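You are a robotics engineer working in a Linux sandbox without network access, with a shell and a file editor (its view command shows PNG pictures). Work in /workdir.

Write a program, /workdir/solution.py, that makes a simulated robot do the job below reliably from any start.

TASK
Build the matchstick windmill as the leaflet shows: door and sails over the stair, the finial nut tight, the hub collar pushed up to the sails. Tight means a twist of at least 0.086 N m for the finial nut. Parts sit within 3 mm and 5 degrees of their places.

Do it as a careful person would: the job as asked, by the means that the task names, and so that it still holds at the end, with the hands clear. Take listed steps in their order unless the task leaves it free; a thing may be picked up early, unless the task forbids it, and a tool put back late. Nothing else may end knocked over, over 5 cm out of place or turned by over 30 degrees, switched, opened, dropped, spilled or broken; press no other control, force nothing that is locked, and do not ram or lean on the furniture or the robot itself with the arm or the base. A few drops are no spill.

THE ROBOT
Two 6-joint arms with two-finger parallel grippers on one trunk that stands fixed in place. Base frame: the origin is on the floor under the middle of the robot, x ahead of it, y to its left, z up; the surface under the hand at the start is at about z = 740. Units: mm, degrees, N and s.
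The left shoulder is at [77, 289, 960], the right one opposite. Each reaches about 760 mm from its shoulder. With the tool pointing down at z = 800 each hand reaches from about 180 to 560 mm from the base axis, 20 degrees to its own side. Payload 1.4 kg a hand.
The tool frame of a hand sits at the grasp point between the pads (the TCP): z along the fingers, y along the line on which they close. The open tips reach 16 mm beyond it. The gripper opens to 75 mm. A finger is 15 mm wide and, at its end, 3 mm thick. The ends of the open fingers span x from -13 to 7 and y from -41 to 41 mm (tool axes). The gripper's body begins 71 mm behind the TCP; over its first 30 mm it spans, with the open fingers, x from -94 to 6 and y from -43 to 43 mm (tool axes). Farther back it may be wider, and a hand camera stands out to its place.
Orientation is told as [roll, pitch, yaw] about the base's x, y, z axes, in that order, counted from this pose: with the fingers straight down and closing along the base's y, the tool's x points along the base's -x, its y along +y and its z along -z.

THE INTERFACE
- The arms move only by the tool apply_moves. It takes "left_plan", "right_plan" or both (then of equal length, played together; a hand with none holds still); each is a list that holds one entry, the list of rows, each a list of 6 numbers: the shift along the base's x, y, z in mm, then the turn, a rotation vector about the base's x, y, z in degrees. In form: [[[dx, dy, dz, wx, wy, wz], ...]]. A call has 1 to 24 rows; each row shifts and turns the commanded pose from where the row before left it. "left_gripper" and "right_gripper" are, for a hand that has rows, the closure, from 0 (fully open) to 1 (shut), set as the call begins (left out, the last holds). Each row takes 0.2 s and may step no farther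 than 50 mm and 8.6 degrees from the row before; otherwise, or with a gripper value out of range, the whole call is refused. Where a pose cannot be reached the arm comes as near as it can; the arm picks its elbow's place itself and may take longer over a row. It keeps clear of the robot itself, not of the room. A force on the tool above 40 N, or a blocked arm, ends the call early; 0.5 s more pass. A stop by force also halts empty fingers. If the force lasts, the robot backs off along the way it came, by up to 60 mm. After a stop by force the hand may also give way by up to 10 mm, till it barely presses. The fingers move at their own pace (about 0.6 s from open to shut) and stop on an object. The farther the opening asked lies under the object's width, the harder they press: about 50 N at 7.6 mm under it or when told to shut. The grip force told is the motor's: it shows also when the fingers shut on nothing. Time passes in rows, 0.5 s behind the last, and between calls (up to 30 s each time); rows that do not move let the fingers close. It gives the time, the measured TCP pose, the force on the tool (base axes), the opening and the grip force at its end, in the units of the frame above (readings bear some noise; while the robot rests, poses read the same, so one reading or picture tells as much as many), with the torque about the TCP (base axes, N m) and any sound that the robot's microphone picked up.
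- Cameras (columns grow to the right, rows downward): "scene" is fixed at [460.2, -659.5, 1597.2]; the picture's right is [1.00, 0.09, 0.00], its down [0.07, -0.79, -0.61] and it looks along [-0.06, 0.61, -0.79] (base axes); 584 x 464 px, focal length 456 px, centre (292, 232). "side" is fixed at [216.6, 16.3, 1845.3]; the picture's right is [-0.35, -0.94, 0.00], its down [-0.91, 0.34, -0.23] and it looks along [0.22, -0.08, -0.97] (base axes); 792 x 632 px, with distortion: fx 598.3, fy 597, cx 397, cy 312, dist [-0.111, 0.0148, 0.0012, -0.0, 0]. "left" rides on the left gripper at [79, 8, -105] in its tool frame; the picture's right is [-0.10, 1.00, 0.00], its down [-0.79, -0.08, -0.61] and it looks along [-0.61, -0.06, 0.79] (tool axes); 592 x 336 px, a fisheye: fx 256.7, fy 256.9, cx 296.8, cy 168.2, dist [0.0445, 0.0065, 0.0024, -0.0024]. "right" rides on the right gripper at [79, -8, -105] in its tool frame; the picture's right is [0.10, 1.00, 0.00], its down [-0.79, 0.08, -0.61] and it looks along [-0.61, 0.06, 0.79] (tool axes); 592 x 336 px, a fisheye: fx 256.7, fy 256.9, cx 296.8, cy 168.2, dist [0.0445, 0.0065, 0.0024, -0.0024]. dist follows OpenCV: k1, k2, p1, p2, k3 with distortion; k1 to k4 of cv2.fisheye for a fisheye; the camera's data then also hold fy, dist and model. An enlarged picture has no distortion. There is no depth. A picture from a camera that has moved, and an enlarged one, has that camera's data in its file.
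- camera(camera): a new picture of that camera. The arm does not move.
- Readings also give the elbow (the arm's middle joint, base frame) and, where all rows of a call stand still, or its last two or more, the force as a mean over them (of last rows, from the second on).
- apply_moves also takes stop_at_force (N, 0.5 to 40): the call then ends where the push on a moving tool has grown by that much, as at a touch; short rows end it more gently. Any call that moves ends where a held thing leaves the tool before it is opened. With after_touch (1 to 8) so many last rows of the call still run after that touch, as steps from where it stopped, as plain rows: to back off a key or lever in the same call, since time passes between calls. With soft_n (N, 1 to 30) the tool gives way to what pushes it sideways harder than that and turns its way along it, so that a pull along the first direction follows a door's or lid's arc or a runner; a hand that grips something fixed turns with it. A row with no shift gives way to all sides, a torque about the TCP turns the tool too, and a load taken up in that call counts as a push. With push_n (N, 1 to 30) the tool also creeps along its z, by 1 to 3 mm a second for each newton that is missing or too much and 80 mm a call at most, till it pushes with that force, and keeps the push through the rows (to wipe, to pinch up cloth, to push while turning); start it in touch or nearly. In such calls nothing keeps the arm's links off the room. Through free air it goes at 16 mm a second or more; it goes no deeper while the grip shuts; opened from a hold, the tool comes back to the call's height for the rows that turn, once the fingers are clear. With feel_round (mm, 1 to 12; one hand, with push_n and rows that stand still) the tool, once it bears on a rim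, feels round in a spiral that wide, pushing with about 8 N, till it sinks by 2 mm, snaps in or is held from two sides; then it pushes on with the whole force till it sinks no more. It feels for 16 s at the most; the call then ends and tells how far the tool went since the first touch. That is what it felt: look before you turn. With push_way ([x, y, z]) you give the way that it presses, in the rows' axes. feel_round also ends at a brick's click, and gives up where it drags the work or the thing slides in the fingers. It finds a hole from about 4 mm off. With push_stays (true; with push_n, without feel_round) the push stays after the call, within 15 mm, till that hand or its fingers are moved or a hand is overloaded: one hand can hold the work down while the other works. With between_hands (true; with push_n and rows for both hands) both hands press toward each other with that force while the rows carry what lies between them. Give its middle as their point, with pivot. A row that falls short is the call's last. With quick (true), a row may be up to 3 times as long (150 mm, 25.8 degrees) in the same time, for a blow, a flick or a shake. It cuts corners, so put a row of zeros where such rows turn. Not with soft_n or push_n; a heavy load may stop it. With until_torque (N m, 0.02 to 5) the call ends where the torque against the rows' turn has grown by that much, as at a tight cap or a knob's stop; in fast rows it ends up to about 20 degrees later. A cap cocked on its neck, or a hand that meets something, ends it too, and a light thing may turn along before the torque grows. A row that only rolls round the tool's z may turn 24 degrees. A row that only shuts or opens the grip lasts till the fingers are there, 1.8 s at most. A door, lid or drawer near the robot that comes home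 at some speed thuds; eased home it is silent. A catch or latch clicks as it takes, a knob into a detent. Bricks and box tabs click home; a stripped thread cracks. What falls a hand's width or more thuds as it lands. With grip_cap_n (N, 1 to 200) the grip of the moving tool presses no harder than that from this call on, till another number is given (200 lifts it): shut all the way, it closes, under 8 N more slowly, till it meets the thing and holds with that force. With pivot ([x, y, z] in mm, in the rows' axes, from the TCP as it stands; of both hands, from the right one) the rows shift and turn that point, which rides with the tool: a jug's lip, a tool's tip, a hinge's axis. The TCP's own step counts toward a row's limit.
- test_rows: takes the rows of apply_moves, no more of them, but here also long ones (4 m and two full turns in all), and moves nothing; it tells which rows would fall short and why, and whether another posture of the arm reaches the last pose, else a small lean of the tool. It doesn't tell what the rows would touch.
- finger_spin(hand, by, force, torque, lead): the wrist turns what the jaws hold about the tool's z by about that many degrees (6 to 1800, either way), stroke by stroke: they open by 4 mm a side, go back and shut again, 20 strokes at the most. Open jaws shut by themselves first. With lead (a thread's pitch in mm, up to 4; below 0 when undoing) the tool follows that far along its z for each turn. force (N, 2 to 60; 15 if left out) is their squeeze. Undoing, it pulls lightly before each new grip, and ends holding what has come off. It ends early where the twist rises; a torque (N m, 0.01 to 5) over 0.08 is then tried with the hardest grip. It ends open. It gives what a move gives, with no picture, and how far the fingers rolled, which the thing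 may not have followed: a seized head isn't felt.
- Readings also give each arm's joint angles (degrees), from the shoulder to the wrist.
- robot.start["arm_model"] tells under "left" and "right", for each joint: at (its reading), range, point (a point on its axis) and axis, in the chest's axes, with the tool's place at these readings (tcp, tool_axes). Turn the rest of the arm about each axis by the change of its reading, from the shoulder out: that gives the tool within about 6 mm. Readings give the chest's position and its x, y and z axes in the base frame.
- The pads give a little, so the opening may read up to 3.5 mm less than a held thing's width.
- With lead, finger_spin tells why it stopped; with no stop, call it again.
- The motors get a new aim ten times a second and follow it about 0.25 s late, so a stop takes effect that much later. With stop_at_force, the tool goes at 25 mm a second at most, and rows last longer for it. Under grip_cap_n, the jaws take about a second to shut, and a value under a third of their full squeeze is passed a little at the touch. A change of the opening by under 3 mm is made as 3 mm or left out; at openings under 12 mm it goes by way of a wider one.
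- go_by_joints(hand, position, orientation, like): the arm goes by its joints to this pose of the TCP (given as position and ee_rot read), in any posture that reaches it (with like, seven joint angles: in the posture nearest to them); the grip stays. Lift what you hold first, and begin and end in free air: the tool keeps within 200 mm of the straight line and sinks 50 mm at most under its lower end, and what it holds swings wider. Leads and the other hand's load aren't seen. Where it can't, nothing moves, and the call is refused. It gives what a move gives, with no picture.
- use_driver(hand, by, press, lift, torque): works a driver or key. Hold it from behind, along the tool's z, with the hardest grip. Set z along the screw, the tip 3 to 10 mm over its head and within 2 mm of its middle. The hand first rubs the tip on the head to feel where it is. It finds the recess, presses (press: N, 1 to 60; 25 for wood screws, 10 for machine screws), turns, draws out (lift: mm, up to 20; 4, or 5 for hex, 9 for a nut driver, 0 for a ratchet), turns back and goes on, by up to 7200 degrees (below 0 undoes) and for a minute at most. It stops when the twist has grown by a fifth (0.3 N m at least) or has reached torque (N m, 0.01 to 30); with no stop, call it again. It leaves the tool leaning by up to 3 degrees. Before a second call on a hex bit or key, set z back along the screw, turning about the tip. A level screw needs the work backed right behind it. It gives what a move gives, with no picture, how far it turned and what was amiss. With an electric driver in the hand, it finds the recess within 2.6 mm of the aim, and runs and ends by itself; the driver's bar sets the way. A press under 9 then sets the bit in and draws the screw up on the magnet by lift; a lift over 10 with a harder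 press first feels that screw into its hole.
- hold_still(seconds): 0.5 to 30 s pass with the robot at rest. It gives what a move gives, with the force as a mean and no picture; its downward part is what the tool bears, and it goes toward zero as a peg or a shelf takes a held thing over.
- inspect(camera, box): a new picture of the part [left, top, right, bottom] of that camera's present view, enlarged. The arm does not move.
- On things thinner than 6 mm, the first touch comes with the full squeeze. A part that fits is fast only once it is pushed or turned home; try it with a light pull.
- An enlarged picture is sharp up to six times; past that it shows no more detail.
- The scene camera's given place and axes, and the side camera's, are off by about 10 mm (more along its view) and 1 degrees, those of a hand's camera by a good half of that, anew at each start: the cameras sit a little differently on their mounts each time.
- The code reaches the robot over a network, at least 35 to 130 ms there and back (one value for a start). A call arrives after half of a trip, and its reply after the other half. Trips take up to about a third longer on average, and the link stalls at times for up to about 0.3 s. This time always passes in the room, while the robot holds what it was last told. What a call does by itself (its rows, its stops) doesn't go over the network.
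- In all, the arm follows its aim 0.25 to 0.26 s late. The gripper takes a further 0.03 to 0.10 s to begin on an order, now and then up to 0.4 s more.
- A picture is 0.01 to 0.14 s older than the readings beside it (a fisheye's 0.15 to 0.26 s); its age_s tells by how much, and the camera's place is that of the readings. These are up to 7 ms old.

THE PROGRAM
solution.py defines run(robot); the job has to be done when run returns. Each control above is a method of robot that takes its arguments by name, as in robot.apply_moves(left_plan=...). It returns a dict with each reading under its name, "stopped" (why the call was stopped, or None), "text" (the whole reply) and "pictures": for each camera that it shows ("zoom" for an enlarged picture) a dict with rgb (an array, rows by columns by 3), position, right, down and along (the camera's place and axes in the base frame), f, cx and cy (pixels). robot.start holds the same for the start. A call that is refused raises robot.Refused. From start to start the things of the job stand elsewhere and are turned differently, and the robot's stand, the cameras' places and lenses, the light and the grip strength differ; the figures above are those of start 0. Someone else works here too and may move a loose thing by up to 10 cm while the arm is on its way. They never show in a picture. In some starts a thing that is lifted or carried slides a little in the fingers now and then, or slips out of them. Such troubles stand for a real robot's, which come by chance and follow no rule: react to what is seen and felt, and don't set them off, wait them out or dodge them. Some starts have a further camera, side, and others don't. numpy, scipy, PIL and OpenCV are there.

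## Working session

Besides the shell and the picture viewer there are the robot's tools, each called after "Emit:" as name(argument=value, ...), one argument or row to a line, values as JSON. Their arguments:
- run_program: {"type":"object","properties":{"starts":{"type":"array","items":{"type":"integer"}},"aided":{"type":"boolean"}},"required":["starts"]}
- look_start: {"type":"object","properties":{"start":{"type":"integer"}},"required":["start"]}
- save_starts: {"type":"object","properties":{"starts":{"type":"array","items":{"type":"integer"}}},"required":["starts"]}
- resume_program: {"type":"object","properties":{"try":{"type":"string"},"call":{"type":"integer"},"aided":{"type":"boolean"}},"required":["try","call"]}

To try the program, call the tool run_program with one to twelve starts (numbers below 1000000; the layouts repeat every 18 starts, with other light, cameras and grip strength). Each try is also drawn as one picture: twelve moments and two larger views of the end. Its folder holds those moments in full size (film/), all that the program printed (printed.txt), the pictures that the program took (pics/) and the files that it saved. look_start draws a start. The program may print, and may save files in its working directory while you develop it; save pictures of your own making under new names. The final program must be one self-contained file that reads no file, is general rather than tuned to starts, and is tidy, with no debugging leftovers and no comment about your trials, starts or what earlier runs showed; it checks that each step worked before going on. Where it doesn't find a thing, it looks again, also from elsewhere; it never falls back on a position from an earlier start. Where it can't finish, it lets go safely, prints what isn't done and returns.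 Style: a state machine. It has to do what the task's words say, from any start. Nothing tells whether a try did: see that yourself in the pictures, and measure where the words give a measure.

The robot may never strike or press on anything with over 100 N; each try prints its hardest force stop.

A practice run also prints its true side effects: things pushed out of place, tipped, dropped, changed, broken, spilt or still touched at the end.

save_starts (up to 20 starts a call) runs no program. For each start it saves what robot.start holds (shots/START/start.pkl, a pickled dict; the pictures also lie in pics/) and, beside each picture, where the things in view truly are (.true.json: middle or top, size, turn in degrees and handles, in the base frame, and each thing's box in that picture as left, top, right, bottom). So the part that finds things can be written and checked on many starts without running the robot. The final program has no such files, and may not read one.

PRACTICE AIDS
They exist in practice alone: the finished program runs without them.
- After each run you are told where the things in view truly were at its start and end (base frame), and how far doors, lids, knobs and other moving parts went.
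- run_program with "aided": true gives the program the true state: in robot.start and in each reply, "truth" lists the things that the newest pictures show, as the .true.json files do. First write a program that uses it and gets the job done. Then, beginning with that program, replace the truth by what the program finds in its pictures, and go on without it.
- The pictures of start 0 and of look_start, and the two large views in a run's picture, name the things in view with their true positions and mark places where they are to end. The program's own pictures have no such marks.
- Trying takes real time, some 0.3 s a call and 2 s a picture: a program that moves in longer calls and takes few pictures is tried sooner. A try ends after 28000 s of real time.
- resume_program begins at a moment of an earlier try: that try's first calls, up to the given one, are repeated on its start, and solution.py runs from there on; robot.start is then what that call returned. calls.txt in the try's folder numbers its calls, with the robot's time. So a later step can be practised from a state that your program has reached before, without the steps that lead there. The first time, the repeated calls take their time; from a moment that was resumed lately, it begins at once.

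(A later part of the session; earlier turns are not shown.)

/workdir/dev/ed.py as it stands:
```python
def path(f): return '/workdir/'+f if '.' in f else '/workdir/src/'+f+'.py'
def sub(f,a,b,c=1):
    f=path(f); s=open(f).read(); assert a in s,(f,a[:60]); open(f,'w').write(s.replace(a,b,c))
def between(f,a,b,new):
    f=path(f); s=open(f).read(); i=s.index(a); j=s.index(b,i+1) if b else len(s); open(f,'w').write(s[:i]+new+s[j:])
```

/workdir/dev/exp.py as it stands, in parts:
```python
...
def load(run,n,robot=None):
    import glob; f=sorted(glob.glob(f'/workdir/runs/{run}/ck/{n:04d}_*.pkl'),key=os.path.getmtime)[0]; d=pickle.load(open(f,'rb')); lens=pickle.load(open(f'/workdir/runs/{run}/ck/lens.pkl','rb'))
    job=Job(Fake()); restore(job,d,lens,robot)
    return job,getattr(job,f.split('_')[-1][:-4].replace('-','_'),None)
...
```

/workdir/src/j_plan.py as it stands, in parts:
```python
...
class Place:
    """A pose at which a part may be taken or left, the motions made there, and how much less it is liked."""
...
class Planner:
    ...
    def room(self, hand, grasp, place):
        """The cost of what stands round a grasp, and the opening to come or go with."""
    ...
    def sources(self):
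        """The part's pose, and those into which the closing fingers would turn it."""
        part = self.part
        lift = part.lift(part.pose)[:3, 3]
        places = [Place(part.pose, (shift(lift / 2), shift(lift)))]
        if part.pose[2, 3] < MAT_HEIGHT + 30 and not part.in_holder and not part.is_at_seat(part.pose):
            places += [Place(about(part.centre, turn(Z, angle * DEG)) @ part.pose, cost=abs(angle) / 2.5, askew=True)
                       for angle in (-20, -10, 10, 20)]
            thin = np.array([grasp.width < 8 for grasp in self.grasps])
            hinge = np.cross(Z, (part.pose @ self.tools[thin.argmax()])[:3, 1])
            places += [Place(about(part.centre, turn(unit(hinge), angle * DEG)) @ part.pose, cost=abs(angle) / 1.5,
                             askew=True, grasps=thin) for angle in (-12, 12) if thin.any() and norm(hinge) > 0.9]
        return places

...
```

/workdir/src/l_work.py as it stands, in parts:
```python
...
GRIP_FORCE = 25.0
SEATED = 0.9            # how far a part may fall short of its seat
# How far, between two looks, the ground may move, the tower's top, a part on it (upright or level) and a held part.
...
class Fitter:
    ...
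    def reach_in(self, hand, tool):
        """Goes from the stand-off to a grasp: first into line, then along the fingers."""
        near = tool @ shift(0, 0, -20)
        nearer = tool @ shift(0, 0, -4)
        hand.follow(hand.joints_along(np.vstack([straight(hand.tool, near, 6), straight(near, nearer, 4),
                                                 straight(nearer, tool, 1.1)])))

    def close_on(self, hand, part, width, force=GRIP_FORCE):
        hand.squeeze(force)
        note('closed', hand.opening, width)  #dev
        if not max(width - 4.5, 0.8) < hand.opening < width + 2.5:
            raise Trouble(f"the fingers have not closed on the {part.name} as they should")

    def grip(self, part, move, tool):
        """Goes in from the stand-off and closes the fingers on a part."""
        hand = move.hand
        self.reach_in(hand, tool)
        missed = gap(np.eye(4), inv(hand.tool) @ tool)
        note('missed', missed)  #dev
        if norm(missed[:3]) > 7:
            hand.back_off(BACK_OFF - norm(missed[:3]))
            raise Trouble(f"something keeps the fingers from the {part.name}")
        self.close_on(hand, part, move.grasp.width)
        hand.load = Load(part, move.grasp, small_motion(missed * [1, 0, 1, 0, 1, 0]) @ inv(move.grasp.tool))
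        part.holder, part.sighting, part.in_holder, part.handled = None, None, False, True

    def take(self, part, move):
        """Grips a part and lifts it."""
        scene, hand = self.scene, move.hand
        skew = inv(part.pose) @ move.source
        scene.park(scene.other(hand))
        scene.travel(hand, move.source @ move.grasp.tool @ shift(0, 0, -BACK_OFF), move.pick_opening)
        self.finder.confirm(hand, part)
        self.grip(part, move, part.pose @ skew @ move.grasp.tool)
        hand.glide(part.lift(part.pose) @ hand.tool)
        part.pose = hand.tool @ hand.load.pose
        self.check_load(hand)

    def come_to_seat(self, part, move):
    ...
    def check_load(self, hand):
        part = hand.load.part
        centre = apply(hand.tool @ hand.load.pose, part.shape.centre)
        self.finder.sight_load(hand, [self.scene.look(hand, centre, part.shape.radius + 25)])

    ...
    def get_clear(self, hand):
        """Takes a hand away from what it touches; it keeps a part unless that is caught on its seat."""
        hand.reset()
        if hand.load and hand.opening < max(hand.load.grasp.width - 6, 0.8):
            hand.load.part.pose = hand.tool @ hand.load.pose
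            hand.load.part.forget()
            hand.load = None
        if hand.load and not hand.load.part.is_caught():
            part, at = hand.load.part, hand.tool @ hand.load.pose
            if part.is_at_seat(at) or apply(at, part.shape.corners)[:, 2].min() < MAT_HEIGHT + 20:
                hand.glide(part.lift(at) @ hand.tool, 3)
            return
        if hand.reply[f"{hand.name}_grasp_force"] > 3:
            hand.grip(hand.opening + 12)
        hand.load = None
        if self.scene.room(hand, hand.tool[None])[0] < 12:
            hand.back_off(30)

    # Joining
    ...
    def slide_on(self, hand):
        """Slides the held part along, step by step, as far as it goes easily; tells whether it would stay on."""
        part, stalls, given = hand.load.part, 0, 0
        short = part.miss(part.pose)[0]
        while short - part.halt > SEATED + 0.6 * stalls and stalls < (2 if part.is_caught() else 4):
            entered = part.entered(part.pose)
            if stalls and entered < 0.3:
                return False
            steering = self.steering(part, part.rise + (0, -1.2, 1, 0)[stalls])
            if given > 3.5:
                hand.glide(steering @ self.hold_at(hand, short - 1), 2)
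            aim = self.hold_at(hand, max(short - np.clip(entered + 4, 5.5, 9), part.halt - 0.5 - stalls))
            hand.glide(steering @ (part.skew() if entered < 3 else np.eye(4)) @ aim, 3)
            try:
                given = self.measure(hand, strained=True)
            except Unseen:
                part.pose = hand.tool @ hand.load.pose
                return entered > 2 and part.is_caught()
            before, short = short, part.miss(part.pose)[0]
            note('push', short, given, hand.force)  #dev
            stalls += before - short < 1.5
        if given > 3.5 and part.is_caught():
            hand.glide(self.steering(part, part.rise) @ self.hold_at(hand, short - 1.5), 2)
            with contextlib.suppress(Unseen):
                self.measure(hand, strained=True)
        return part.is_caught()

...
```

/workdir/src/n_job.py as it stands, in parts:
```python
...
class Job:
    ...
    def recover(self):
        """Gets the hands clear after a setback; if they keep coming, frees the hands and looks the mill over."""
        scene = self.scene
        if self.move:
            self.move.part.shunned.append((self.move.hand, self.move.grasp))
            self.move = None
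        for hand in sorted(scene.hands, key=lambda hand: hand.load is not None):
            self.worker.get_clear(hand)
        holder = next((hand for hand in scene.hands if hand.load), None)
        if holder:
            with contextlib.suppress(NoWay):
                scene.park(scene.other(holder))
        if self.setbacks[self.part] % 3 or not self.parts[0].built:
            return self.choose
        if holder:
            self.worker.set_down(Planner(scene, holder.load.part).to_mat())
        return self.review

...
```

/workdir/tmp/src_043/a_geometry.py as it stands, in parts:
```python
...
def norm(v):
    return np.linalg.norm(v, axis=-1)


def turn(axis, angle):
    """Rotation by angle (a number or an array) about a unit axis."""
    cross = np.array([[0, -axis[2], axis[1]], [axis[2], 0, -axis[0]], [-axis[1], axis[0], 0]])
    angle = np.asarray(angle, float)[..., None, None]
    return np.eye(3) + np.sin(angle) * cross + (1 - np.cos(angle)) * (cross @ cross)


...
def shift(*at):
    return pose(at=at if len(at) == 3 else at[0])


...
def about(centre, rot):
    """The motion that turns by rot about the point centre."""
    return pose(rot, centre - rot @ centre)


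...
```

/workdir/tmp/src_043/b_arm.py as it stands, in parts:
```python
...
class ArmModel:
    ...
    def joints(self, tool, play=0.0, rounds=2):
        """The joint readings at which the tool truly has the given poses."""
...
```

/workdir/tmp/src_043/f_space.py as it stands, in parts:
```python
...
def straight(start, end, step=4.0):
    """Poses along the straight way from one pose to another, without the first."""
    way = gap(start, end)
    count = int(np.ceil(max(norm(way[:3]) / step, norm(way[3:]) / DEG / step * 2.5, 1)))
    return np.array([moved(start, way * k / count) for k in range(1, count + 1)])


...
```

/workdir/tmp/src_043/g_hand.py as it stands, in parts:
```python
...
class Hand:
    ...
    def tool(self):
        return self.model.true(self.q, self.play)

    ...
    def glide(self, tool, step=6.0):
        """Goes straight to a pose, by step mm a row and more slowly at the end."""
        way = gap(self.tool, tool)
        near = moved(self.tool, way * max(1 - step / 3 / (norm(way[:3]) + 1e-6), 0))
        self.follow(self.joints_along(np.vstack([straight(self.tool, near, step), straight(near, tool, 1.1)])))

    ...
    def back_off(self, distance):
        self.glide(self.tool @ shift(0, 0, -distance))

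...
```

View /workdir/tmp/a.png

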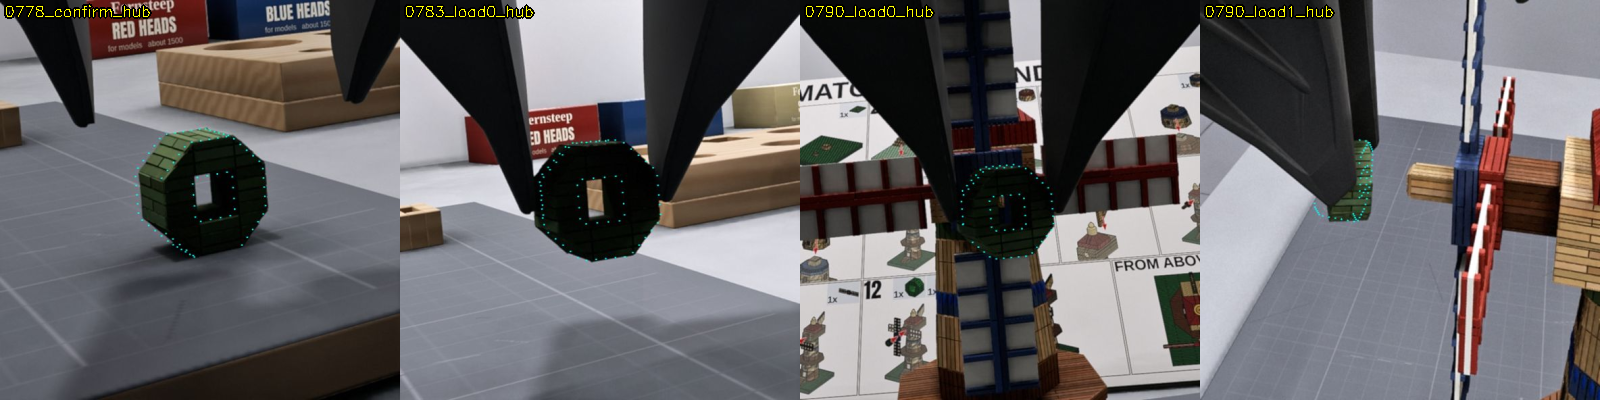

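```bash
cd /workdir; cat runs/04[01]_*/log.txt runs/039*/log.txt | awk '/== take|== press_home/{p=$4" "$5} / closed /{printf "%s %s %s\n", p, $4, $3}' | sed 's/ [0-9]*s / /' | sort | awk '{k=$1" w"$(NF-1); a[k]=a[k]" "$NF} END{for(k in a) print k, a[k]}' | sort; cat runs/04[01]_*/log.txt | grep missed | awk '{print $3,$4,$5}' | tr -d '[' | cut -d'|' -f1 | awk '{n++; for(i=1;i<=3;i++){s[i]+=$i; q[i]+=$i*$i; if($i>3||$i<-3) b[i]++}} END{for(i=1;i<=3;i++) print s[i]/n, sqrt(q[i]/n), b[i], n}'
```

```text
blue w5  4.3 4.3 4.5 4.5 4.6
door w58  57.1 57.3 57.3 57.3 57.4 57.4 57.4 57.4 57.4 57.6 57.6 57.7 57.8 57.9 58.0 58.0 58.1 58.1
finial w17.8  15.7 15.7 15.7 15.7 15.7 15.8 15.8 15.8 15.9 15.9 15.9 16.0 16.0 16.0 16.0 16.0 16.0 16.0 16.1 16.1 16.1 16.2 16.2 16.2 16.2 16.2 16.2 16.2 16.2 16.2 16.2 16.2 16.2 16.2 16.2 16.2 16.2 16.2 16.3 16.3 16.3 16.3 16.3 16.3 16.3 16.3 16.3 16.3 16.3 16.3 16.4 16.4 16.4 16.4 16.4 16.4 16.4 16.4 16.4 16.4 16.4 16.4 16.5 16.5 16.5 16.5 16.6 16.6 16.6 16.6 16.6 16.6 16.6 16.6 16.6 16.6 16.7 16.7 16.7 16.8 16.8 16.8 16.8 16.8 16.8 16.8 16.8 16.8 16.8 16.9 16.9 16.9 16.9 16.9 16.9 16.9 16.9 16.9 16.9 16.9 16.9 16.9 16.9 16.9 16.9 16.9 16.9 16.9 17.0 17.0 17.0 17.0 17.0 17.0 17.0 17.1 17.1 17.1 17.1 17.1 17.1 17.1 17.1 17.1 17.1 17.1 17.1 17.1 17.1 17.1 17.1 17.1 17.1 17.1 17.1 17.1 17.1 17.1 17.2 17.2 17.2 17.2 17.2 17.2 17.2 17.2 17.2 17.2 17.2 17.2 17.2 17.2 17.2 17.2 17.2 17.2 17.2 17.2 17.2 17.2 17.2 17.2 17.2 17.2 17.2 17.3 17.3 17.3 17.3 17.3 17.3 17.3 17.3 17.3 17.3 17.3 17.3 17.3 17.3 17.3 17.3 17.3 17.3 17.3 17.3 17.3 17.3 17.3 17.3 17.3 17.3 17.3 17.3 17.3 17.3 17.3 17.3 17.3 17.3 17.3 17.3 17.3 17.3 17.3 17.3 17.3 17.3 17.3 17.3 17.3 17.3 17.3 17.3 17.3 17.3 17.3 17.3 17.3 17.3 17.3 17.3 17.3 17.3 17.4 17.4 17.4 17.4 17.4 17.4 17.4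 17.4 17.4 17.4 17.4 17.4 17.4 17.4 17.4 17.4 17.5 17.5 17.5 17.5 17.5 17.5 17.5 17.6 17.6 17.6 17.6 17.6 17.6 17.6 17.6 17.6 17.6 17.6 17.7
finial w44  43.4 43.4 43.4 43.6 43.7 43.7 43.8 43.8 43.8 43.9 43.9 43.9 44.2
gallery w49  48.1 48.2 48.2 48.2 48.2 48.2 48.3 48.3 48.3 48.4 48.4 48.5 48.5 48.5 48.6 48.6 48.6
head w15  14.9 14.9 14.9 14.9 15.1 15.1 15.1 15.2 15.3 15.4
head w26  25.7
head w40  39.5 39.6 39.6 39.6 39.6 39.6 39.7 39.7 39.8 39.8 40.0
hub w22  21.1 21.2 21.2 21.3 21.6 21.6 21.6
medium w47  45.8 46.2 46.2 46.2 46.3 46.3 46.3 46.4 46.4 46.4 46.8 46.8 46.9 47.1 47.2 47.2
narrow w42  40.8 41.1 41.2 41.2 41.3 41.3 41.4 41.6 41.7 41.8 41.8 41.8 41.9 41.9 41.9 42.0 42.2
red w23.5  23.3
red w5  4.2 4.3 4.3 4.5 4.5 4.5
roof w44  42.8 42.9 43.0 43.0 43.0 43.2 43.2 43.3 43.3 43.4 43.5 43.5 43.5 43.5 43.5 43.6 43.6 43.6
stair w24  23.1 23.2 23.2 23.3 23.4 23.4 23.6 23.6 23.6 23.6 23.7 23.7 23.7 23.7 23.7 23.7 23.7 23.7 23.7 23.8 23.8 23.8 23.8 23.8 23.8
tail w5  4.2 4.5 4.6 4.6 4.7 4.7 4.7 4.7 4.7 4.7 4.7 4.8 4.8 4.8 4.9
wide w53  52.2 52.2 52.5 52.5 52.5 52.6 52.6 52.6 52.6 52.7 52.8 52.8 52.9 52.9 52.9 52.9 53.0 53.1
wind w16  0.0 15.0 15.0 15.1 15.1 15.1 15.3 15.3 15.3 15.3 15.4 15.4 15.4 15.4 15.4 15.5 15.5
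wind w44  43.4 43.6 43.7
wind wfingers  the
0.708025 3.3165 15 162
0.126543 1.85723 8 162
0.0765432 1.44931 4 162
```

```bash
cd /workdir; export OMP_NUM_THREADS=1 OPENBLAS_NUM_THREADS=1; cat > dev/t36.py <<'E'
import sys; sys.path.insert(0,'/workdir/dev')
from exp import *
import glob
names='stair door wide gallery medium narrow head roof nut vane shaft red blue collar'.split()
for f in sorted(glob.glob('runs/04[0134]_*/ck/*_take.pkl')):
    try: d=pickle.load(open(f,'rb'))
    except Exception as e: continue
    m=d['move']; p=d['P'][d['part']][0]
    if p is None: continue
    sk=norm(gap(p,m[3])[3:])/DEG
    run=f.split('/')[1]; n=int(os.path.basename(f)[:4])
    L=[l for l in open(f'runs/{run}/log.txt') if l.split() and l.split()[0].isdigit() and n<int(l.split()[0])<n+16]
    c=next((l.split()[2:] for l in L if ' closed ' in l),None); ms=next((l.split('missed')[1].strip() for l in L if ' missed ' in l),None)
    big=ms and norm(np.array(ms[1:].split('|')[0].split(),float))>3
    if sk>1 or big: print(run,n,names[d['part']],'skew %.0f'%sk,c,ms,(d['H'][m[0]]['model'].joints(m[3]@m[1].tool)/DEG).round())
E
python3 dev/t36.py
```

```text
040_start18 201 narrow skew 0 ['41.1', '42'] [2.7 -1.5 0.6|0.0 0.2 -0.3] [-27.  42.  98.  19.  53. -59.]
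040_start18 284 roof skew 10 ['43.5', '44'] [2.6 -2.8 3.7|0.8 0.1 -0.3] [ -5.  68.  49.  52. 124.  74.]
040_start18 321 nut skew 10 ['16.5', '17.8'] [2.2 -2.3 2.8|0.5 0.9 0.1] [11. 71. 45. 51. 61. 27.]
040_start19 109 door skew 0 ['58.1', '58'] [-2.5 -2.0 -1.3|0.4 0.2 -0.3] [ 18.  16. 138.  24. 120.  92.]
040_start19 311 head skew 10 ['39.8', '40'] [-1.5 -1.8 0.4|0.4 -0.1 0.1] [  54.   45.   89.   46.   72. -108.]
040_start19 357 roof skew 0 ['43.3', '44'] [2.6 -1.5 0.9|0.3 0.3 -0.0] [ 55.  47. 102. -21.  77. -11.]
040_start23 285 head skew 10 ['14.9', '15'] [0.8 0.5 0.4|-0.0 0.3 0.0] [ 27.  51.  98. -31.  93.   3.]
040_start23 318 head skew 0 ['39.8', '40'] [4.0 1.3 2.1|-0.2 0.3 0.0] [ 42.  53.  89. -12. 101.   7.]
040_start23 358 roof skew 10 ['43.6', '44'] [1.3 2.4 0.7|0.0 0.2 0.2] [-12.  48.  99. -11.  59. -26.]
040_start23 395 nut skew 0 ['16.7', '17.8'] [0.2 -4.3 -0.0|0.3 0.1 0.3] [ 52.  28. 140.  -1. 121. -53.]
040_start23 613 vane skew 0 ['4.9', '5'] [-2.7 -2.3 1.0|0.6 -0.1 -0.0] [  2.  34. 123. -28.  91.   2.]
040_start27 54 stair skew 10 ['23.6', '24'] [-0.9 -1.1 1.0|0.5 0.0 0.1] [ -14.   52.   77.   54.   81. -106.]
040_start27 163 gallery skew 0 ['48.1', '49'] [3.2 0.8 1.7|-0.0 0.3 0.3] [-13.  47.  94.   1. 102.   9.]
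040_start27 298 roof skew 0 ['43.0', '44'] [4.7 0.3 1.0|-0.4 0.7 0.1] [ 48.  51.  95. -11. 111.  14.]
040_start27 331 nut skew 10 ['15.8', '17.8'] [2.1 0.2 2.1|-0.0 0.2 0.1] [30. 74. 47. 10. 63.  2.]
040_start27 338 nut skew 10 ['15.8', '17.8'] [2.1 0.2 2.1|-0.0 0.2 0.1] [ 32.  69.  55.   6.  69. -12.]
040_start27 601 vane skew 0 ['4.6', '5'] [0.5 2.9 -1.7|-0.7 0.1 1.1] [ 39.  51.  80.  54.  92. -26.]
040_start27 654 shaft skew 0 ['0.0', '16'] [12.2 12.7 3.1|-1.8 1.4 0.8] [ 50.  40. 106.   6. 120.  37.]
041_start36 428 roof skew 10 ['43.4', '44'] [-1.4 -0.1 6.6|0.3 -0.2 0.5] [ -5.  70.  46.  54. 123.  74.]
041_start36 464 nut skew 10 ['15.7', '17.8'] [1.5 -2.1 3.7|0.3 0.3 -0.3] [11. 72. 45. 51. 61. 27.]
041_start36 730 vane skew 0 ['4.5', '5'] [-1.9 1.8 -1.5|-0.5 -0.1 -0.2] [ -6.  36. 119. -25.  85.  -2.]
041_start36 763 shaft skew 0 ['15.4', '16'] [0.3 5.2 1.7|-1.2 -0.2 -0.3] [ 58.  52.  80.  20. 122.  53.]
041_start38 242 narrow skew 0 ['42.2', '42'] [-3.0 1.5 -1.0|0.2 -0.3 0.1] [-63.  31. 121.  38.  62. -56.]
041_start38 434 nut skew 0 ['17.0', '17.8'] [0.3 -1.8 2.5|0.3 0.0 0.3] [ 40.  42. 110.  18. 124. -79.]
041_start38 709 shaft skew 0 None [16.6 -0.6 -2.9|-0.1 2.0 -0.5] [ 58.  33. 123. -16.  90.  -3.]
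041_start38 719 shaft skew 0 None [14.5 -0.0 2.2|-0.4 1.9 -0.5] [59. 41. 98. 22. 91. -4.]
041_start38 726 shaft skew 0 None [14.1 -1.9 -2.5|0.6 1.9 -0.5] [ 58.  33. 123. -15.  90.  -4.]
041_start38 739 shaft skew 0 None [14.4 -2.0 2.5|0.4 2.0 -0.6] [59. 41. 98. 22. 91. -4.]
041_start38 747 shaft skew 0 ['15.4', '16'] [13.4 -2.5 -1.9|0.5 1.5 -0.3] [ 58.  33. 123. -15.  90.  -3.]
041_start38 755 shaft skew 10 ['15.4', '16'] [0.5 0.5 -2.2|0.2 -0.2 0.5] [ 54.  31. 114.  41. 120. 105.]
041_start38 845 red skew 0 None [9.7 0.8 -0.9|-0.3 0.7 -0.6] [ 56.  45. 106. -21.  92.  -2.]
041_start40 154 wide skew 0 ['52.9', '53'] [-2.7 -1.6 -1.6|0.3 -0.4 -0.3] [ 20.  35. 107.  27. 106.  48.]
041_start40 351 nut skew 0 ['16.9', '17.8'] [-2.6 -2.6 2.8|0.4 -0.3 0.1] [ 13.  50.  85.  37. 106. -56.]
041_start40 588 shaft skew 20 ['15.5', '16'] [4.2 2.3 0.3|-1.2 -0.0 -0.4] [ 60.  50.  80.  37. 103.  38.]
041_start40 605 shaft skew 0 ['15.1', '16'] [6.0 1.8 -3.0|-1.0 0.5 -0.4] [ 23.  24. 141. -20. 102.  14.]
041_start40 622 shaft skew 0 ['15.1', '16'] [0.9 -5.0 1.4|1.1 0.4 0.7] [ 52.  45.  98.   6.  67. -31.]
041_start41 315 head skew 10 ['15.1', '15'] [3.0 0.6 -0.2|0.2 0.3 -0.0] [ 27.  51.  98. -32.  93.   3.]
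041_start41 344 roof skew 10 ['43.3', '44'] [0.6 -0.7 0.8|-0.0 0.1 -0.1] [-12.  48. 100. -10.  60. -26.]
041_start41 624 vane skew 0 ['4.7', '5'] [1.0 3.1 -2.9|-0.2 -0.1 0.9] [ 41.  50.  83.  52.  94. -21.]
041_start42 55 stair skew 0 ['23.8', '24'] [-3.6 2.2 -0.2|-0.2 -0.6 -0.6] [ 48.  31. 135.  27. 122.  -6.]
041_start42 102 door skew 0 ['58.0', '58'] [-0.7 2.8 -1.9|-0.7 0.0 -0.1] [ -4.  14. 141.  28.  80. -90.]
041_start42 147 wide skew 0 ['52.2', '53'] [1.9 1.4 2.2|-0.2 -0.0 -0.1] [-20.  44.  95.  13.  95.  10.]
041_start42 292 head skew 0 ['40.0', '40'] [2.3 -2.3 2.1|0.5 0.3 -0.2] [ 35.  62.  56.  59.  81. -57.]
041_start42 371 nut skew 0 ['16.9', '17.8'] [1.9 2.6 2.2|-0.5 0.4 -0.1] [30. 49. 88. 38. 73. 59.]
041_start42 615 vane skew 0 ['4.7', '5'] [-0.4 2.0 -2.6|-0.1 -0.3 -0.7] [ 41.  49.  88.  59.  94. -15.]
041_start42 654 shaft skew 0 ['15.1', '16'] [-0.6 4.4 -0.1|-0.5 -0.0 -0.3] [ 46.  31. 118.  11. 111.  45.]
041_start42 839 blue skew 0 ['4.3', '5'] [-2.9 -1.7 -1.8|0.4 -0.5 -0.5] [ 15.  11. 138.   8.  33. -59.]
041_start45 55 stair skew 10 ['23.7', '24'] [0.5 0.9 -1.4|-0.1 -0.1 0.2] [ -14.   52.   77.   55.   81. -106.]
041_start45 145 gallery skew 0 ['48.2', '49'] [2.7 1.1 2.1|0.1 0.1 0.1] [-13.  47.  94.   1. 102.   9.]
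041_start45 274 roof skew 0 ['43.0', '44'] [2.6 1.0 2.3|-0.5 0.3 0.1] [ 46.  53.  82.   8. 106.  16.]
041_start45 305 nut skew 0 ['15.7', '17.8'] [4.4 -0.2 2.2|-0.0 0.8 0.2] [28. 74. 52.  2. 60. 21.]
041_start45 323 nut skew 0 ['16.4', '17.8'] [-0.6 -4.2 -1.3|0.0 0.1 -0.3] [ 50.  38. 107.  40. 130.  92.]
041_start45 604 vane skew 0 ['4.8', '5'] [-1.2 2.6 -1.7|-0.5 0.5 0.8] [ 40.  51.  80.  55.  92. -25.]
041_start45 639 shaft skew 0 ['15.3', '16'] [2.8 3.4 1.5|-0.5 -0.1 -0.2] [ 50.  40. 106.   6. 120.  37.]
043_start45 743 blue skew 0 ['4.5', '5'] [2.4 -0.9 2.4|0.3 0.3 0.1] [ 47.  40.  89.  10.  58. -36.]
043_start45 814 collar skew 0 ['21.1', '22'] [3.3 1.6 0.3|-0.2 0.2 0.0] [ 44.  35. 127. -31. 101.   5.]
044_start45 773 collar skew 20 ['23.7', '22'] [5.6 0.6 2.0|-0.2 0.6 0.1] [ 67.  67.  58.  15. 123.  28.]
```

```bash
cd /workdir; export OMP_NUM_THREADS=1 OPENBLAS_NUM_THREADS=1; cat > /tmp/e1.py <<'E'
import sys; sys.path.insert(0,'/workdir/dev')
from ed import *
sub('j_plan','''            places += [Place(about(part.centre, turn(Z, angle * DEG)) @ part.pose, cost=abs(angle) / 2.5, askew=True)
                       for angle in (-20, -10, 10, 20)]
            thin = np.array([grasp.width < 8 for grasp in self.grasps])
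''','''            widths = np.array([grasp.width for grasp in self.grasps])
            places += [Place(about(part.centre, turn(Z, angle * DEG)) @ part.pose, cost=abs(angle) / 2.5, askew=True,
                             grasps=(widths < 20) | (abs(angle) < 15)) for angle in (-20, -10, 10, 20)]
            thin = widths < 8
''')
sub('l_work','< hand.opening < width + 2.5:','< hand.opening < width + 1.2:')
sub('l_work','''                                                 straight(nearer, tool, 1.1)])))
''','''                                                 straight(nearer, tool, 1.1)])))
        if 2.5 < norm(gap(hand.tool, tool)[:3]) < BLOCKED:
            hand.glide(tool, 2)
''')
sub('l_work','if norm(missed[:3]) > 7:','if norm(missed[:3]) > BLOCKED:')
sub('l_work','''SEATED = 0.9 ''','''BLOCKED = 7.0           # how far the fingers may miss a grasp without something being in their way
SEATED = 0.9 ''')
sub('l_work','''        self.check_load(hand)
        hand.glide(shift(8 * Z)''','''        with contextlib.suppress(Unseen):
            self.check_load(hand)
        hand.glide(shift(8 * Z)''')
E
python3 /tmp/e1.py; cat src/m_screw.py
```

```text
from l_work import *

# ----------------------------------------------------------------------------
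# The finial nut, and the twist that tightening it leaves in the tower
# ----------------------------------------------------------------------------

TIGHT = 0.17            # the torque at which the hand stops, in N m, well over what is asked
NUT_WIDTH, NUT_OPENING = 17.8, 36.0
MILL_DOUBT = spread([2, 2, 0.7], [1, 1, 4])


def nut_tool(base, heading, lean):
    """The tool's poses that grip the upright nut from some headings."""
    rot = tool_axes(heading, lean)
    return pose(rot, base + 2 * turn(Z, heading)[..., 0] + (3 + 6 * np.sin(lean)) * Z - FINGER[0][0] * rot[..., 2])


class Screwer(Fitter):
    """Also screws the nut on."""

    def start_thread(self, hand):
        """Turns the held nut, which rests on its screw, into the thread, as far as the arm can follow."""
        nut = hand.load.part
        with contextlib.suppress(NoWay):
            for _ in range(3):
                at = hand.tool @ hand.load.pose
                upright = aligning(at[:3, 2], nut.parent.pose[:3, 2]) @ at[:3, :3]
                tool = pose(upright, nut.goal(min(nut.miss(at)[0], 6.5) - 2)[:3, 3]) @ inv(hand.load.pose)
                turns = [about(nut.goal()[:3, 3], turn(Z, a)) for a in np.linspace(0, nut.twist / 3, 9)[1:]]
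                hand.follow(hand.joints_along(np.array(turns) @ tool))
        nut.pose = hand.tool @ hand.load.pose
        return True

    def stroke(self, nut):
        """The hand, lean and headings for the longest stroke that the arms can make round the nut."""
        headings, options = np.radians(np.arange(170, -171, -4.0)), []
        for hand, lean in itertools.product(self.scene.hands, np.radians([25, 32, 40, 48, 56])):
            tools = nut_tool(nut.pose[:3, 3], headings, lean)
            q = hand.model.joints(tools, rounds=0)
            free = (slack(q) > 8) & (q[:, 2] > 55 * DEG)
            if free.any():
                free[free] = self.scene.room(hand, tools[free], NUT_OPENING, without=[nut], enough=8) > 0
            for run in np.split(np.arange(len(free)), np.flatnonzero(np.diff(free)) + 1):
                if free[run[0]] and len(run) > 5:
                    spare = max(len(run) - 27, 0)
                    run = run[spare // 2:][:27]
                    stretch = max(85 - q[run, 2].mean() / DEG, 0)
                    options.append((len(run) - abs(lean / DEG - 36) / 4 - stretch / 4, hand, lean, headings[run]))
        if not options:
            raise NoWay("no hand can turn the finial nut")
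        return max(options, key=lambda option: option[0])[1:]

    def watch_nut(self, watcher, nut):
        """Follows the nut and the mill from the watching camera; tells how far the nut has yet to go."""
        views = [self.scene.look(watcher, nut.parent.pose[:3, 3] + 25 * Z, 75)]
        fits = self.fit_joint(nut, nut.pose, views, 4)
        if min(fits[nut].share, fits[nut.parent].share) < 0.35:
            raise Trouble("the finial nut is not seen on its screw")
        self.take_over(nut, fits)
        self.scene.adopt([watcher], views)
        short = nut.miss(nut.pose)[0]
        nut.pose = nut.goal(short)
        return short

    def twist(self, hand, nut, lean, headings, force, torque):
        """One stroke; tells whether the nut withstood the torque."""
        self.close_on(hand, nut, NUT_WIDTH, force)
        try:
            hand.follow(hand.joints_along(nut_tool(nut.pose[:3, 3], headings[1:], lean)), until_torque=torque)
            withstood = False
        except Stopped as stop:
            withstood = "torque" in str(stop)
            hand.reset()
        note('stroke', force, withstood, hand.reply[f"{hand.name}_moment"])  #dev
        hand.grip(NUT_OPENING)
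        reached = np.arctan2(hand.tool[1, 2], hand.tool[0, 2])
        back = np.linspace(reached, headings[0], int(abs(headings[0] - reached) / (7 * DEG)) + 2)[1:]
        hand.follow(hand.joints_along(nut_tool(nut.pose[:3, 3], back, lean)))
        return withstood

    def screw_down(self, nut):
        """Turns the nut down its thread, stroke by stroke, and tightens it."""
        scene, (hand, lean, headings) = self.scene, self.stroke(nut)
        watcher, first = scene.other(hand), nut_tool(nut.pose[:3, 3], headings[0], lean)
        note('strokes', hand.name, lean / DEG, headings[0] / DEG, headings[-1] / DEG)  #dev
        scene.park(watcher)
        scene.travel(hand, first @ shift(0, 0, -30), NUT_OPENING)
        sweep = nut_tool(nut.pose[:3, 3], headings[::4], lean)
        scene.watch(watcher, apply(nut.pose, nut.skin.samples[:12]), [nut], sweep)
        scene.look(hand, nut.centre, 60)
        shorts = [self.watch_nut(watcher, nut)]
        hand.glide(nut_tool(nut.pose[:3, 3], headings[0], lean), 4)
        while True:
            withstood = any(self.twist(hand, nut, lean, headings, 12, 0.1) for _ in range(3))
            shorts.append(self.watch_nut(watcher, nut))
            note('nut', shorts[-1], withstood)  #dev
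            if shorts[-1] < 1 and withstood:
                break
            if len(shorts) > 6 and shorts[-1] > shorts[-7] - 0.8:
                raise Trouble("the finial nut does not run down its thread")
        held = [False]
        while not all(held[-2:]):
            if len(held) > 8:
                raise Trouble("the finial nut does not get tight")
            held.append(self.twist(hand, nut, lean, headings, GRIP_FORCE, TIGHT))
        hand.back_off(30)

    # The whole mill

    def find_again(self, part, views):
        """Looks for a built part where it was, and else within the play of its seat."""
        guesses, fits = [part.pose] + [self.scene.twist(angle * DEG) @ part.goal() for angle in (0, -5, 5)], []
        for at in guesses:
            fits.append(fit_shape(part.shape, at, MILL_DOUBT, views, self.scene.standing([part]), 4))
            if fits[0].share > 0.7 or fits[0].expected < 15:
                break
        best = max(fits, key=lambda fit: fit.share + 0.05 * (fit is fits[0]))
        part.pose = best.pose if best.share > 0.35 else part.pose

    def survey_mill(self, hands, strained=False):
        """Fits all built parts from where some hands are; gives the parts that are not seen in their places."""
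        scene, built = self.scene, [part for part in self.scene.parts if part.built]
        top = max(part.centre[2] + part.shape.radius for part in built)
        middle = np.r_[scene.ground.pose[:2, 3], (top + MAT_HEIGHT) / 2]
        views = [scene.look(hand, middle, (top - MAT_HEIGHT) / 2 + 25, strained and hand is hands[0]) for hand in hands]
        for part in built:
            self.find_again(part, views)
        fits = fit_together([Guess(part.shape, part.pose, MILL_DOUBT) for part in built], views, scene.standing(built), 2.5)
        note('mill', built, fits, views)  #dev
        for part, fit in zip(built, fits):
            if fit.share > 0.3:
                part.pose = fit.pose
        if not strained:
            scene.adopt(hands, views)
        return [part for part, fit in zip(built, fits) if fit.share <= 0.3 and fit.expected > 15]

    def face_mill(self):
        """Puts both cameras where they see the whole mill."""
        scene, built = self.scene, [part for part in self.scene.parts if part.built]
        points = np.array([part.centre for part in built] + [scene.ground.pose[:3, 3]])
        for hand in scene.hands:
            scene.park(hand)
        for hand in scene.hands:
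            scene.face(hand, points, built, (300, 360, 420), self.finder.random.uniform(42, 58) * DEG)

    def next_twist(self, tower, tolerance=1.1):
        """The turn of the tower's top that takes its lowest part that is turned too far toward its place."""
        yaws = np.array([gap(part.place(), part.pose)[5] for part in tower])
        note('yaws', yaws / DEG)  #dev
        wrong = np.abs(yaws) > np.radians([2.2 + tolerance] * (len(tower) - 1) + [tolerance])
        return -yaws[wrong.argmax()] if wrong.any() else 0.0

    def straighten(self, tower, handle):
        """Turns the tower's parts back into line. Each joint has some play, and the upper ones give first."""
        scene = self.scene
        axis, yaw = tower[-1].pose[:3, 3], gap(tower[-1].place(), tower[-1].pose)[5]
        motions = [about(axis, turn(Z, -share * yaw - beyond * np.sign(yaw) * DEG))
                   for share, beyond in ((0.5, 0), (1, 0), (1, min(abs(yaw) / DEG, 10)))]
        move = Planner(scene, handle).in_place(motions)
        hand, watcher = move.hand, scene.other(move.hand)
        scene.park(watcher)
        scene.travel(hand, handle.pose @ move.grasp.tool @ shift(0, 0, -BACK_OFF), move.pick_opening)
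        scene.watch(watcher, np.array([part.centre for part in tower]), tower,
                    [motion @ handle.pose @ move.grasp.tool for motion in motions])
        self.survey_mill([hand, watcher])
        self.reach_in(hand, handle.pose @ move.grasp.tool)
        self.close_on(hand, handle, move.grasp.width, 12)
        held = inv(hand.tool) @ handle.pose
        for _ in range(14):
            angle = np.clip(self.next_twist(tower), -7 * DEG, 7 * DEG)
            if not angle:
                break
            hand.glide(about(axis, turn(Z, angle)) @ pose(handle.pose[:3, :3], axis + handle.seat[:3, 3]) @ inv(held), 3)
            scene.move(tower[-1], about(axis, turn(Z, angle)) @ tower[-1].pose)
            self.survey_mill([hand, watcher], strained=True)
        hand.grip(move.leave_opening)
        hand.back_off(BACK_OFF)
        self.survey_mill([hand, watcher])
```

Emit:
resume_program(
  try="043_start45",
  call=773,
)

```text
start 45: the program ran to its end; ended at 1547 s after 20 calls; force stops 0; side effects: none; picture: runs/045_start45/film.png
truly, at the start (base frame, mm): door tier middle [572.0, 264.0, 772.0], turned -95.0 degrees; wide tier middle [349.0, 492.0, 772.0], turned 97.0 degrees; mill gallery middle [572.0, 448.0, 766.0], turned -14.0 degrees; medium tier middle [442.0, 549.0, 772.0], turned -89.0 degrees; narrow tier middle [368.0, 343.0, 772.0], turned 170.0 degrees; door stair middle [494.0, 430.0, 758.0], turned 172.0 degrees; mill head middle [613.0, -209.0, 781.0], turned -179.0 degrees; mill roof middle [467.0, -81.0, 763.0], turned 69.0 degrees; tail vane middle [543.0, -235.0, 778.0], turned -90.0 degrees; wind shaft middle [401.0, -10.0, 760.0], turned -90.0 degrees; sail arm middle [398.0, 19.0, 764.0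], turned 176.0 degrees; sail arm middle [374.0, -145.0, 818.0], turned -174.0 degrees; hub collar middle [374.0, -240.0, 763.0], turned -90.0 degrees; finial nut middle [595.0, 95.0, 761.0], turned -141.0 degrees; rubbing cork middle [319.0, -432.0, 771.0], turned -90.0 degrees; burnisher middle [389.0, -432.0, 779.0], turned -90.0 degrees
truly, at the end (base frame, mm): door tier middle [499.0, 130.0, 784.0], turned -92.0 degrees; wide tier middle [499.0, 130.0, 814.0], turned 90.0 degrees; mill gallery middle [499.0, 131.0, 838.0], turned -90.0 degrees; medium tier middle [499.0, 131.0, 862.0], turned -180.0 degrees; narrow tier middle [499.0, 131.0, 892.0], turned 180.0 degrees; door stair middle [451.0, 131.0, 770.0], turned -90.0 degrees; mill head middle [507.0, 131.0, 931.0], turned -92.0 degrees; mill roof middle [499.0, 131.0, 939.0], turned 90.0 degrees; tail vane middle [541.0, 130.0, 941.0], turned -92.0 degrees; wind shaft middle [456.0, 133.0, 916.0], turned -92.0 degrees; sail arm middle [449.0, 134.0, 915.0], turned 90.0 degrees; sail arm middle [442.0, 134.0, 915.0], turned -2.0 degrees; hub collar middle [409.0, -186.0, 763.0], turned -90.0 degrees; finial nut middle [499.0, 131.0, 962.0], turned 97.0 degrees; rubbing cork middle [319.0, -432.0, 771.0], turned -90.0 degrees; burnisher middle [389.0, -432.0, 779.0], turned -90.0 degrees
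setback: the hub collar is not where it was
setback: the left arm fell short
setback: the left arm fell short
setback: the left arm fell short
setback: the left arm fell short
setback: the left arm fell short
stopped at recover hub collar
calls 793 24s
```

```bash
cd /workdir; export OMP_NUM_THREADS=1 OPENBLAS_NUM_THREADS=1; cut -c1-220 runs/045_start45/log.txt | sed -n 5,80p; cat src/f_space.py; sed -n '1,/^class ArmModel/p' src/b_arm.py
```

```text
773  plan L cost 16.4 w 22 open 38 38 lean 51 q [ 32.   3. 127.   5. 114.  16.]
773 == take hub collar 7s
778  confirm [0.0 -0.4 0.0|0.0 0.0 0.3] s0.10 c-2.2 cam 0.08/2
778 !! the hub collar is not where it was confirm<take<take<run
778 == recover hub collar 18s
780   <apply_moves> left hand out of reach, approached as far as the arm can: row 4 (row 4: the arm would meet the robot's body; short by 5.0 mm and 0.0 degrees)
781 !! the left arm fell short run<follow<glide<back_off<get_clear
781 == recover hub collar 20s
783   <apply_moves> left hand out of reach, approached as far as the arm can: row 1 (row 1: the arm would meet the robot's body; short by 11.0 mm and 0.0 degrees)
784 !! the left arm fell short run<follow<glide<back_off<get_clear
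784 == recover hub collar 21s
786   <apply_moves> left hand out of reach, approached as far as the arm can: row 1 (row 1: the arm would meet the robot's body; short by 11.0 mm and 0.0 degrees)
787 !! the left arm fell short run<follow<glide<back_off<get_clear
787 == recover hub collar 22s
789   <apply_moves> left hand out of reach, approached as far as the arm can: row 1 (row 1: the arm would meet the robot's body; short by 11.0 mm and 0.0 degrees)
790 !! the left arm fell short run<follow<glide<back_off<get_clear
790 == recover hub collar 23s
792   <apply_moves> left hand out of reach, approached as far as the arm can: row 1 (row 1: the arm would meet the robot's body; short by 12.0 mm and 0.0 degrees)
793 !! the left arm fell short run<follow<glide<back_off<get_clear
793 == recover hub collar 24s
from e_vision import *

# ----------------------------------------------------------------------------
# Free space: the arm as a set of balls, and how far they keep from bodies
# ----------------------------------------------------------------------------


def finger_points():
    """Points on the finger that closes toward -y, as it stands when shut."""
    zs, backs, inners, outers = np.array(FINGER[::-1]).T
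    points = []
    for z in (16, 13, 10, 6, 2, -3, -9, -16, -24, -33, -45, -60):
        back, inner, outer = (np.interp(z, zs, a) for a in (backs, inners, outers))
        count = int((6 - back) / (4.5 if z > -10 else 8 if z > -30 else 14)) + 2
        points += [(x, y, z) for x in np.linspace(back, 6, count) for y in (inner, outer)]
    points += [(6, np.interp(z, zs, inners), z) for z in (-12, -20, -28, -37, -41, -50, -55)]
    return np.array(points)


FINGER_POINTS = finger_points()
# x, y, z and radius, in the tool's frame, of the gripper's body and of the camera on its rod.
BODY_BALLS = np.array([(x, y, -84, 18) for x in (-82, -57, -32, -6) for y in (-32, -11, 11, 32)]
                      + [(-44, 0, z, 35) for z in (-115, -140, -165)]
                      + [(x, 0, -115, 10) for x in (0, 16, 32, 48, 64)]
                      + [(86, y, -114, 17) for y in (-8, 8)], float)
# The same for the links behind the gripper, by the number of the link.
LINK_BALLS = {1: np.array([(0, 0, z, 45) for z in (130, 200, 264)], float),
              2: np.array([(x, 0, 55, 42) for x in (50, 100, 150, 200, 245)], float),
              3: np.array([(30, 0, 20, 38), (74, 0, 0, 36), (74, 0, 60, 44)], float)}
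BEAM_MIDDLE, BEAM_SIZE = np.array([30.0, 0, 820]), np.array([272.0, 848, 64])
MAST_PLACE, MAST_RADIUS = np.array([-40.0, 0]), 36.0
# The beam that bears the arms, and the links by their numbers, as far as they may block a camera's view.
BEAM = Shape([box(*BEAM_SIZE + 14, BLACK)], 200)
LINK_SHAPES = {0: Shape([stack(8, [(-110, 96), (30, 96)], BLACK)], 200),
               1: Shape([stack(8, [(-30, 76), (300, 76)], BLACK)], 200),
               2: Shape([box((-45, 285), 86, (-30, 100), BLACK)], 200),
               3: Shape([box((0, 120), 90, (-40, 105), BLACK)], 200),
               6: Shape([box((0, 104), 44, (-135, -95), BLACK)], 200)}


def gripper_balls(opening):
    """The gripper in the tool's frame."""
    finger = np.vstack([np.c_[FINGER_POINTS, np.zeros(len(FINGER_POINTS))],
                        [(x, 13, -68, 13) for x in (-86, -64, -42, -20, -2)]]) + [0, opening / 2, 0, 0]
    return np.vstack([finger, finger * [1, -1, 1, 1], BODY_BALLS])


def shape_balls(shape, at):
    """A carried shape, as points along its edges."""
    points = np.vstack([shape.corners, shape.edge_points[::3]])
    points = points[np.unique(np.round(points / 3), axis=0, return_index=True)[1]]
    return np.c_[apply(at, points), np.zeros(len(points))]


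def link_balls(side, tools):
    """Centres and radii of the arm behind the gripper, for a stack of tool poses."""
    frames = links(side, inverse(side, tools))
    return (np.concatenate([apply(frames[k], balls[:, :3]) for k, balls in LINK_BALLS.items()], -2),
            np.concatenate([balls[:, 3] for balls in LINK_BALLS.values()]))


def body_room(side, q, opening=0.0):
    """How far a hand keeps from the beam that bears the arms, from the mast on it and from its own upper arm."""
    frames = links(side, q)
    fingers = [(x, sign * (opening / 2 + y), z, 19) for x, y, z in ((-28, 7, -10), (-64, 22, -46)) for sign in (-1, 1)]
    balls = np.vstack([BODY_BALLS[[0, 3, 12, 15, 16, 18, -2, -1]], [(0, y, -70, 14) for y in (-50, 50)], fingers])
    centres = np.concatenate([apply(frames[6], balls[:, :3]), apply(frames[3], LINK_BALLS[3][:, :3])], -2)
    radii = np.r_[balls[:, 3], LINK_BALLS[3][:, 3]]
    beam = norm(np.maximum(np.abs(centres - BEAM_MIDDLE) - BEAM_SIZE / 2, 0))
    mast = norm(centres[..., :2] - MAST_PLACE) - MAST_RADIUS
    arm = norm(centres[..., None, :] - apply(frames[1], np.outer([-50, 0, 50, 100, 150], Z))[..., None, :, :])
    return (np.min([beam, mast, arm.min(-1) - 40], 0) - radii).min(-1)


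def clearance(centres, radii, bodies, enough=25.0):
    """For each of a stack of sets of balls, their least distance from the bodies, up to enough."""
    least = np.full(len(centres), float(enough))
    low, high = (centres - radii[:, None]).min(1) - enough, (centres + radii[:, None]).max(1) + enough
    for body in bodies:
        shape, corners = body.shape, apply(body.pose, body.shape.corners)
        sets = np.flatnonzero(((low < corners.max(0)) & (high > corners.min(0))).all(1))
        local = (centres[sets] - body.pose[:3, 3]) @ body.pose[:3, :3]
        outside = (np.abs(local - shape.centre) - (shape.high - shape.centre)).max(-1)
        which, ball = np.nonzero(outside < radii + least[sets, None])
        if len(which):
            np.minimum.at(least, sets[which], shape.distance(local[which, ball]) - radii[ball])
    return least


def straight(start, end, step=4.0):
    """Poses along the straight way from one pose to another, without the first."""
    way = gap(start, end)
    count = int(np.ceil(max(norm(way[:3]) / step, norm(way[3:]) / DEG / step * 2.5, 1)))
    return np.array([moved(start, way * k / count) for k in range(1, count + 1)])


def joint_line(side, start, end, step):
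    """Joint angles from start to end, without the first, about step mm and step / 6 degrees apart."""
    tools = forward(side, np.linspace(start, end, 7))
    ways = gaps(tools[:-1], tools[1:])
    longest = max(norm(ways[:, :3]).max(), norm(ways[:, 3:]).max() / DEG * 6) * 6
    return np.linspace(start, end, int(longest / step) + 2)[1:]
from a_geometry import *

# ----------------------------------------------------------------------------
# The arms: kinematics, and how their true places differ from the readings
# ----------------------------------------------------------------------------

SIDES = {"left": 1, "right": -1}
LOWEST = np.radians([-148, -88, 14, -88, 2, -118])
HIGHEST = np.radians([173, 118, 175, 88, 178, 118])
UPPER_ARM, FOREARM, CRANK = 264.0, np.hypot(245, 60), np.arctan2(60, 245)
WRIST, REACH, OFFSET = 74.0, 166.3, 44.0


def shoulder(side):
    return np.array([60.0, 300.0 * side, 960.0])


def links(side, q):
    """Poses of the six links, each on its joint's axis, and of the tool."""
    steps = [pose(turn(Z, -side * q[..., 0]), shoulder(side)),
             pose(turn(Y, q[..., 1]), (20, 0, 0)),
             pose(turn(Y, q[..., 2] - np.pi / 2), (0, 0, UPPER_ARM)),
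             pose(turn(Y, q[..., 3]), (245, 0, 60)),
             pose(turn(Z, side * (q[..., 4] - np.pi / 2)), (WRIST, 0, 0)),
             pose(turn(X, -side * q[..., 5])),
             pose(turn(Y, np.pi / 2), (REACH, 0, -OFFSET))]
    return list(itertools.accumulate(steps, np.matmul))


def forward(side, q):
    return links(side, q)[-1]


def inverse(side, tool):
    """Joint angles for tool poses, elbow up; out of reach, the elbow comes out past its limit."""
    rot, along = tool[..., :3, :3], tool[..., :3, 2]
    wrist = tool[..., :3, 3] - REACH * along - OFFSET * rot[..., 0] - shoulder(side)
    heading = np.arctan2(wrist[..., 1], wrist[..., 0])
    local = (turn(Z, -heading) @ along[..., None])[..., 0]
    pitch = (np.arctan2(-local[..., 2], local[..., 0]) + np.pi / 2) % (2 * np.pi) - np.pi / 2
    swing = np.arcsin(np.clip(local[..., 1], -1, 1))
    out = norm(wrist[..., :2]) - WRIST * np.cos(pitch) - 20
    up = wrist[..., 2] + WRIST * np.sin(pitch)
    cosine = (out ** 2 + up ** 2 - UPPER_ARM ** 2 - FOREARM ** 2) / (2 * UPPER_ARM * FOREARM)
    bend = np.arccos(np.clip(cosine, -1, 1)) - np.maximum(cosine - 1, 0)
    lift = np.arctan2(out, up) - np.arctan2(FOREARM * np.sin(bend),
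                                            UPPER_ARM + FOREARM * np.cos(bend))
    rest = np.swapaxes(turn(Z, heading) @ turn(Y, pitch) @ turn(Z, swing), -1, -2) @ rot
    return np.stack([-side * heading, lift, bend + CRANK, pitch - lift - bend - CRANK + np.pi / 2,
                     side * swing + np.pi / 2,
                     -side * np.arctan2(rest[..., 2, 1], rest[..., 1, 1])], -1)


def slack(q):
    """How far the joints are from their limits, in degrees; the stretched elbow counts less."""
    room = np.minimum(q - LOWEST, HIGHEST - q) / DEG
    return np.minimum(room.min(-1), (q[..., 2] - LOWEST[2]) / DEG - 15)


def joint_axes(side, frames):
    """Directions of the six joint axes and points on them."""
    own = np.array([-side * Z, Y, Y, Y, side * Z, -side * X])
    frames = np.stack(frames[:6], -3)
    return (frames[..., :3, :3] @ own[..., None])[..., 0], frames[..., :3, 3]


def jacobian(side, q, point):
    """Shift of a point on the tool and turn of the tool for a turn of each joint."""
    axes, origins = joint_axes(side, links(side, q))
    return np.vstack([np.cross(axes, point - origins).T, axes.T])


def weight_torques(side, q):
    """Rough torques of the arm's own weight on its joints, in N m."""
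    frames = links(side, q)
    axes, origins = joint_axes(side, frames)
    torques = np.zeros(q.shape)
    for link, mass, centre in ((1, 1.2, (0, 0, 132)), (2, 1.0, (122, 0, 55)), (3, 0.45, (60, 0, 20)),
                               (4, 0.35, (20, 0, 0)), (6, 0.7, (-35, 0, -95))):
        levers = apply(frames[link], [centre]) - origins
        share = (np.cross(levers, -0.00981 * mass * Z) * axes).sum(-1)
        torques += share * (np.arange(6) <= link)
    return torques


def small_motion(x):
    """The pose of shift x[:3] and rotation vector x[3:]; x may be a stack."""
    rot = Rotation.from_rotvec(x[..., 3:].reshape(-1, 3)).as_matrix()
    return pose(rot.reshape(x.shape[:-1] + (3, 3)), x[..., :3])


def gaps(a, b):
    """As gap, for stacks of poses."""
    rot = b[..., :3, :3] @ np.swapaxes(a[..., :3, :3], -1, -2)
    turns = rotvec(rot.reshape(-1, 3, 3)).reshape(rot.shape[:-1])
    return np.concatenate([b[..., :3, 3] - a[..., :3, 3], turns], -1)


class ArmModel:
```

```bash
cd /workdir; export OMP_NUM_THREADS=1 OPENBLAS_NUM_THREADS=1; cat > /tmp/e1.py <<'E'
import sys; sys.path.insert(0,'/workdir/dev')
from ed import *
sub('l_work','''        if self.scene.room(hand, hand.tool[None])[0] < 12:
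            hand.back_off(30)
''','''        backs = np.array([0, 12, 24, 36])
        rooms = self.scene.room(hand, hand.tool @ shift(np.outer(-backs, Z)), enough=12)
        if rooms.argmax():
            hand.back_off(backs[rooms.argmax()])
''')
sub('n_job','''            self.worker.get_clear(hand)
        holder =''','''            with contextlib.suppress(Trouble):
                self.worker.get_clear(hand)
        holder =''')
E
python3 /tmp/e1.py; grep -n "class Trouble" -A 22 src/g_hand.py | head -60
```

```text
18:class Trouble(Exception):
19-    """A step did not work."""
20-
21-
22-class NoWay(Trouble):
23-    """An arm cannot get to a pose."""
24-
25-
26-class Stopped(Trouble):
27-    """A move ended early."""
28-
29-
30-class Load:
31-    """A part in a hand: the grasp that was meant, and the part's pose in the tool's frame."""
32-
33-    def __init__(self, part, grasp, at):
34-        self.part, self.grasp, self.pose = part, grasp, at
35-
36-    def centred(self):
37-        """The pose with the gripped faces flat on the pads and midway between them."""
38-        tools = self.pose @ np.array([grasp.tool for grasp in self.part.grasps])
39-        tool = tools[np.argmax(tools[:, 1, 1] - norm(tools[:, :3, 3]) / 2000)]
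40-        flat = about(PAD, aligning(tool[:3, 1], Y))
```

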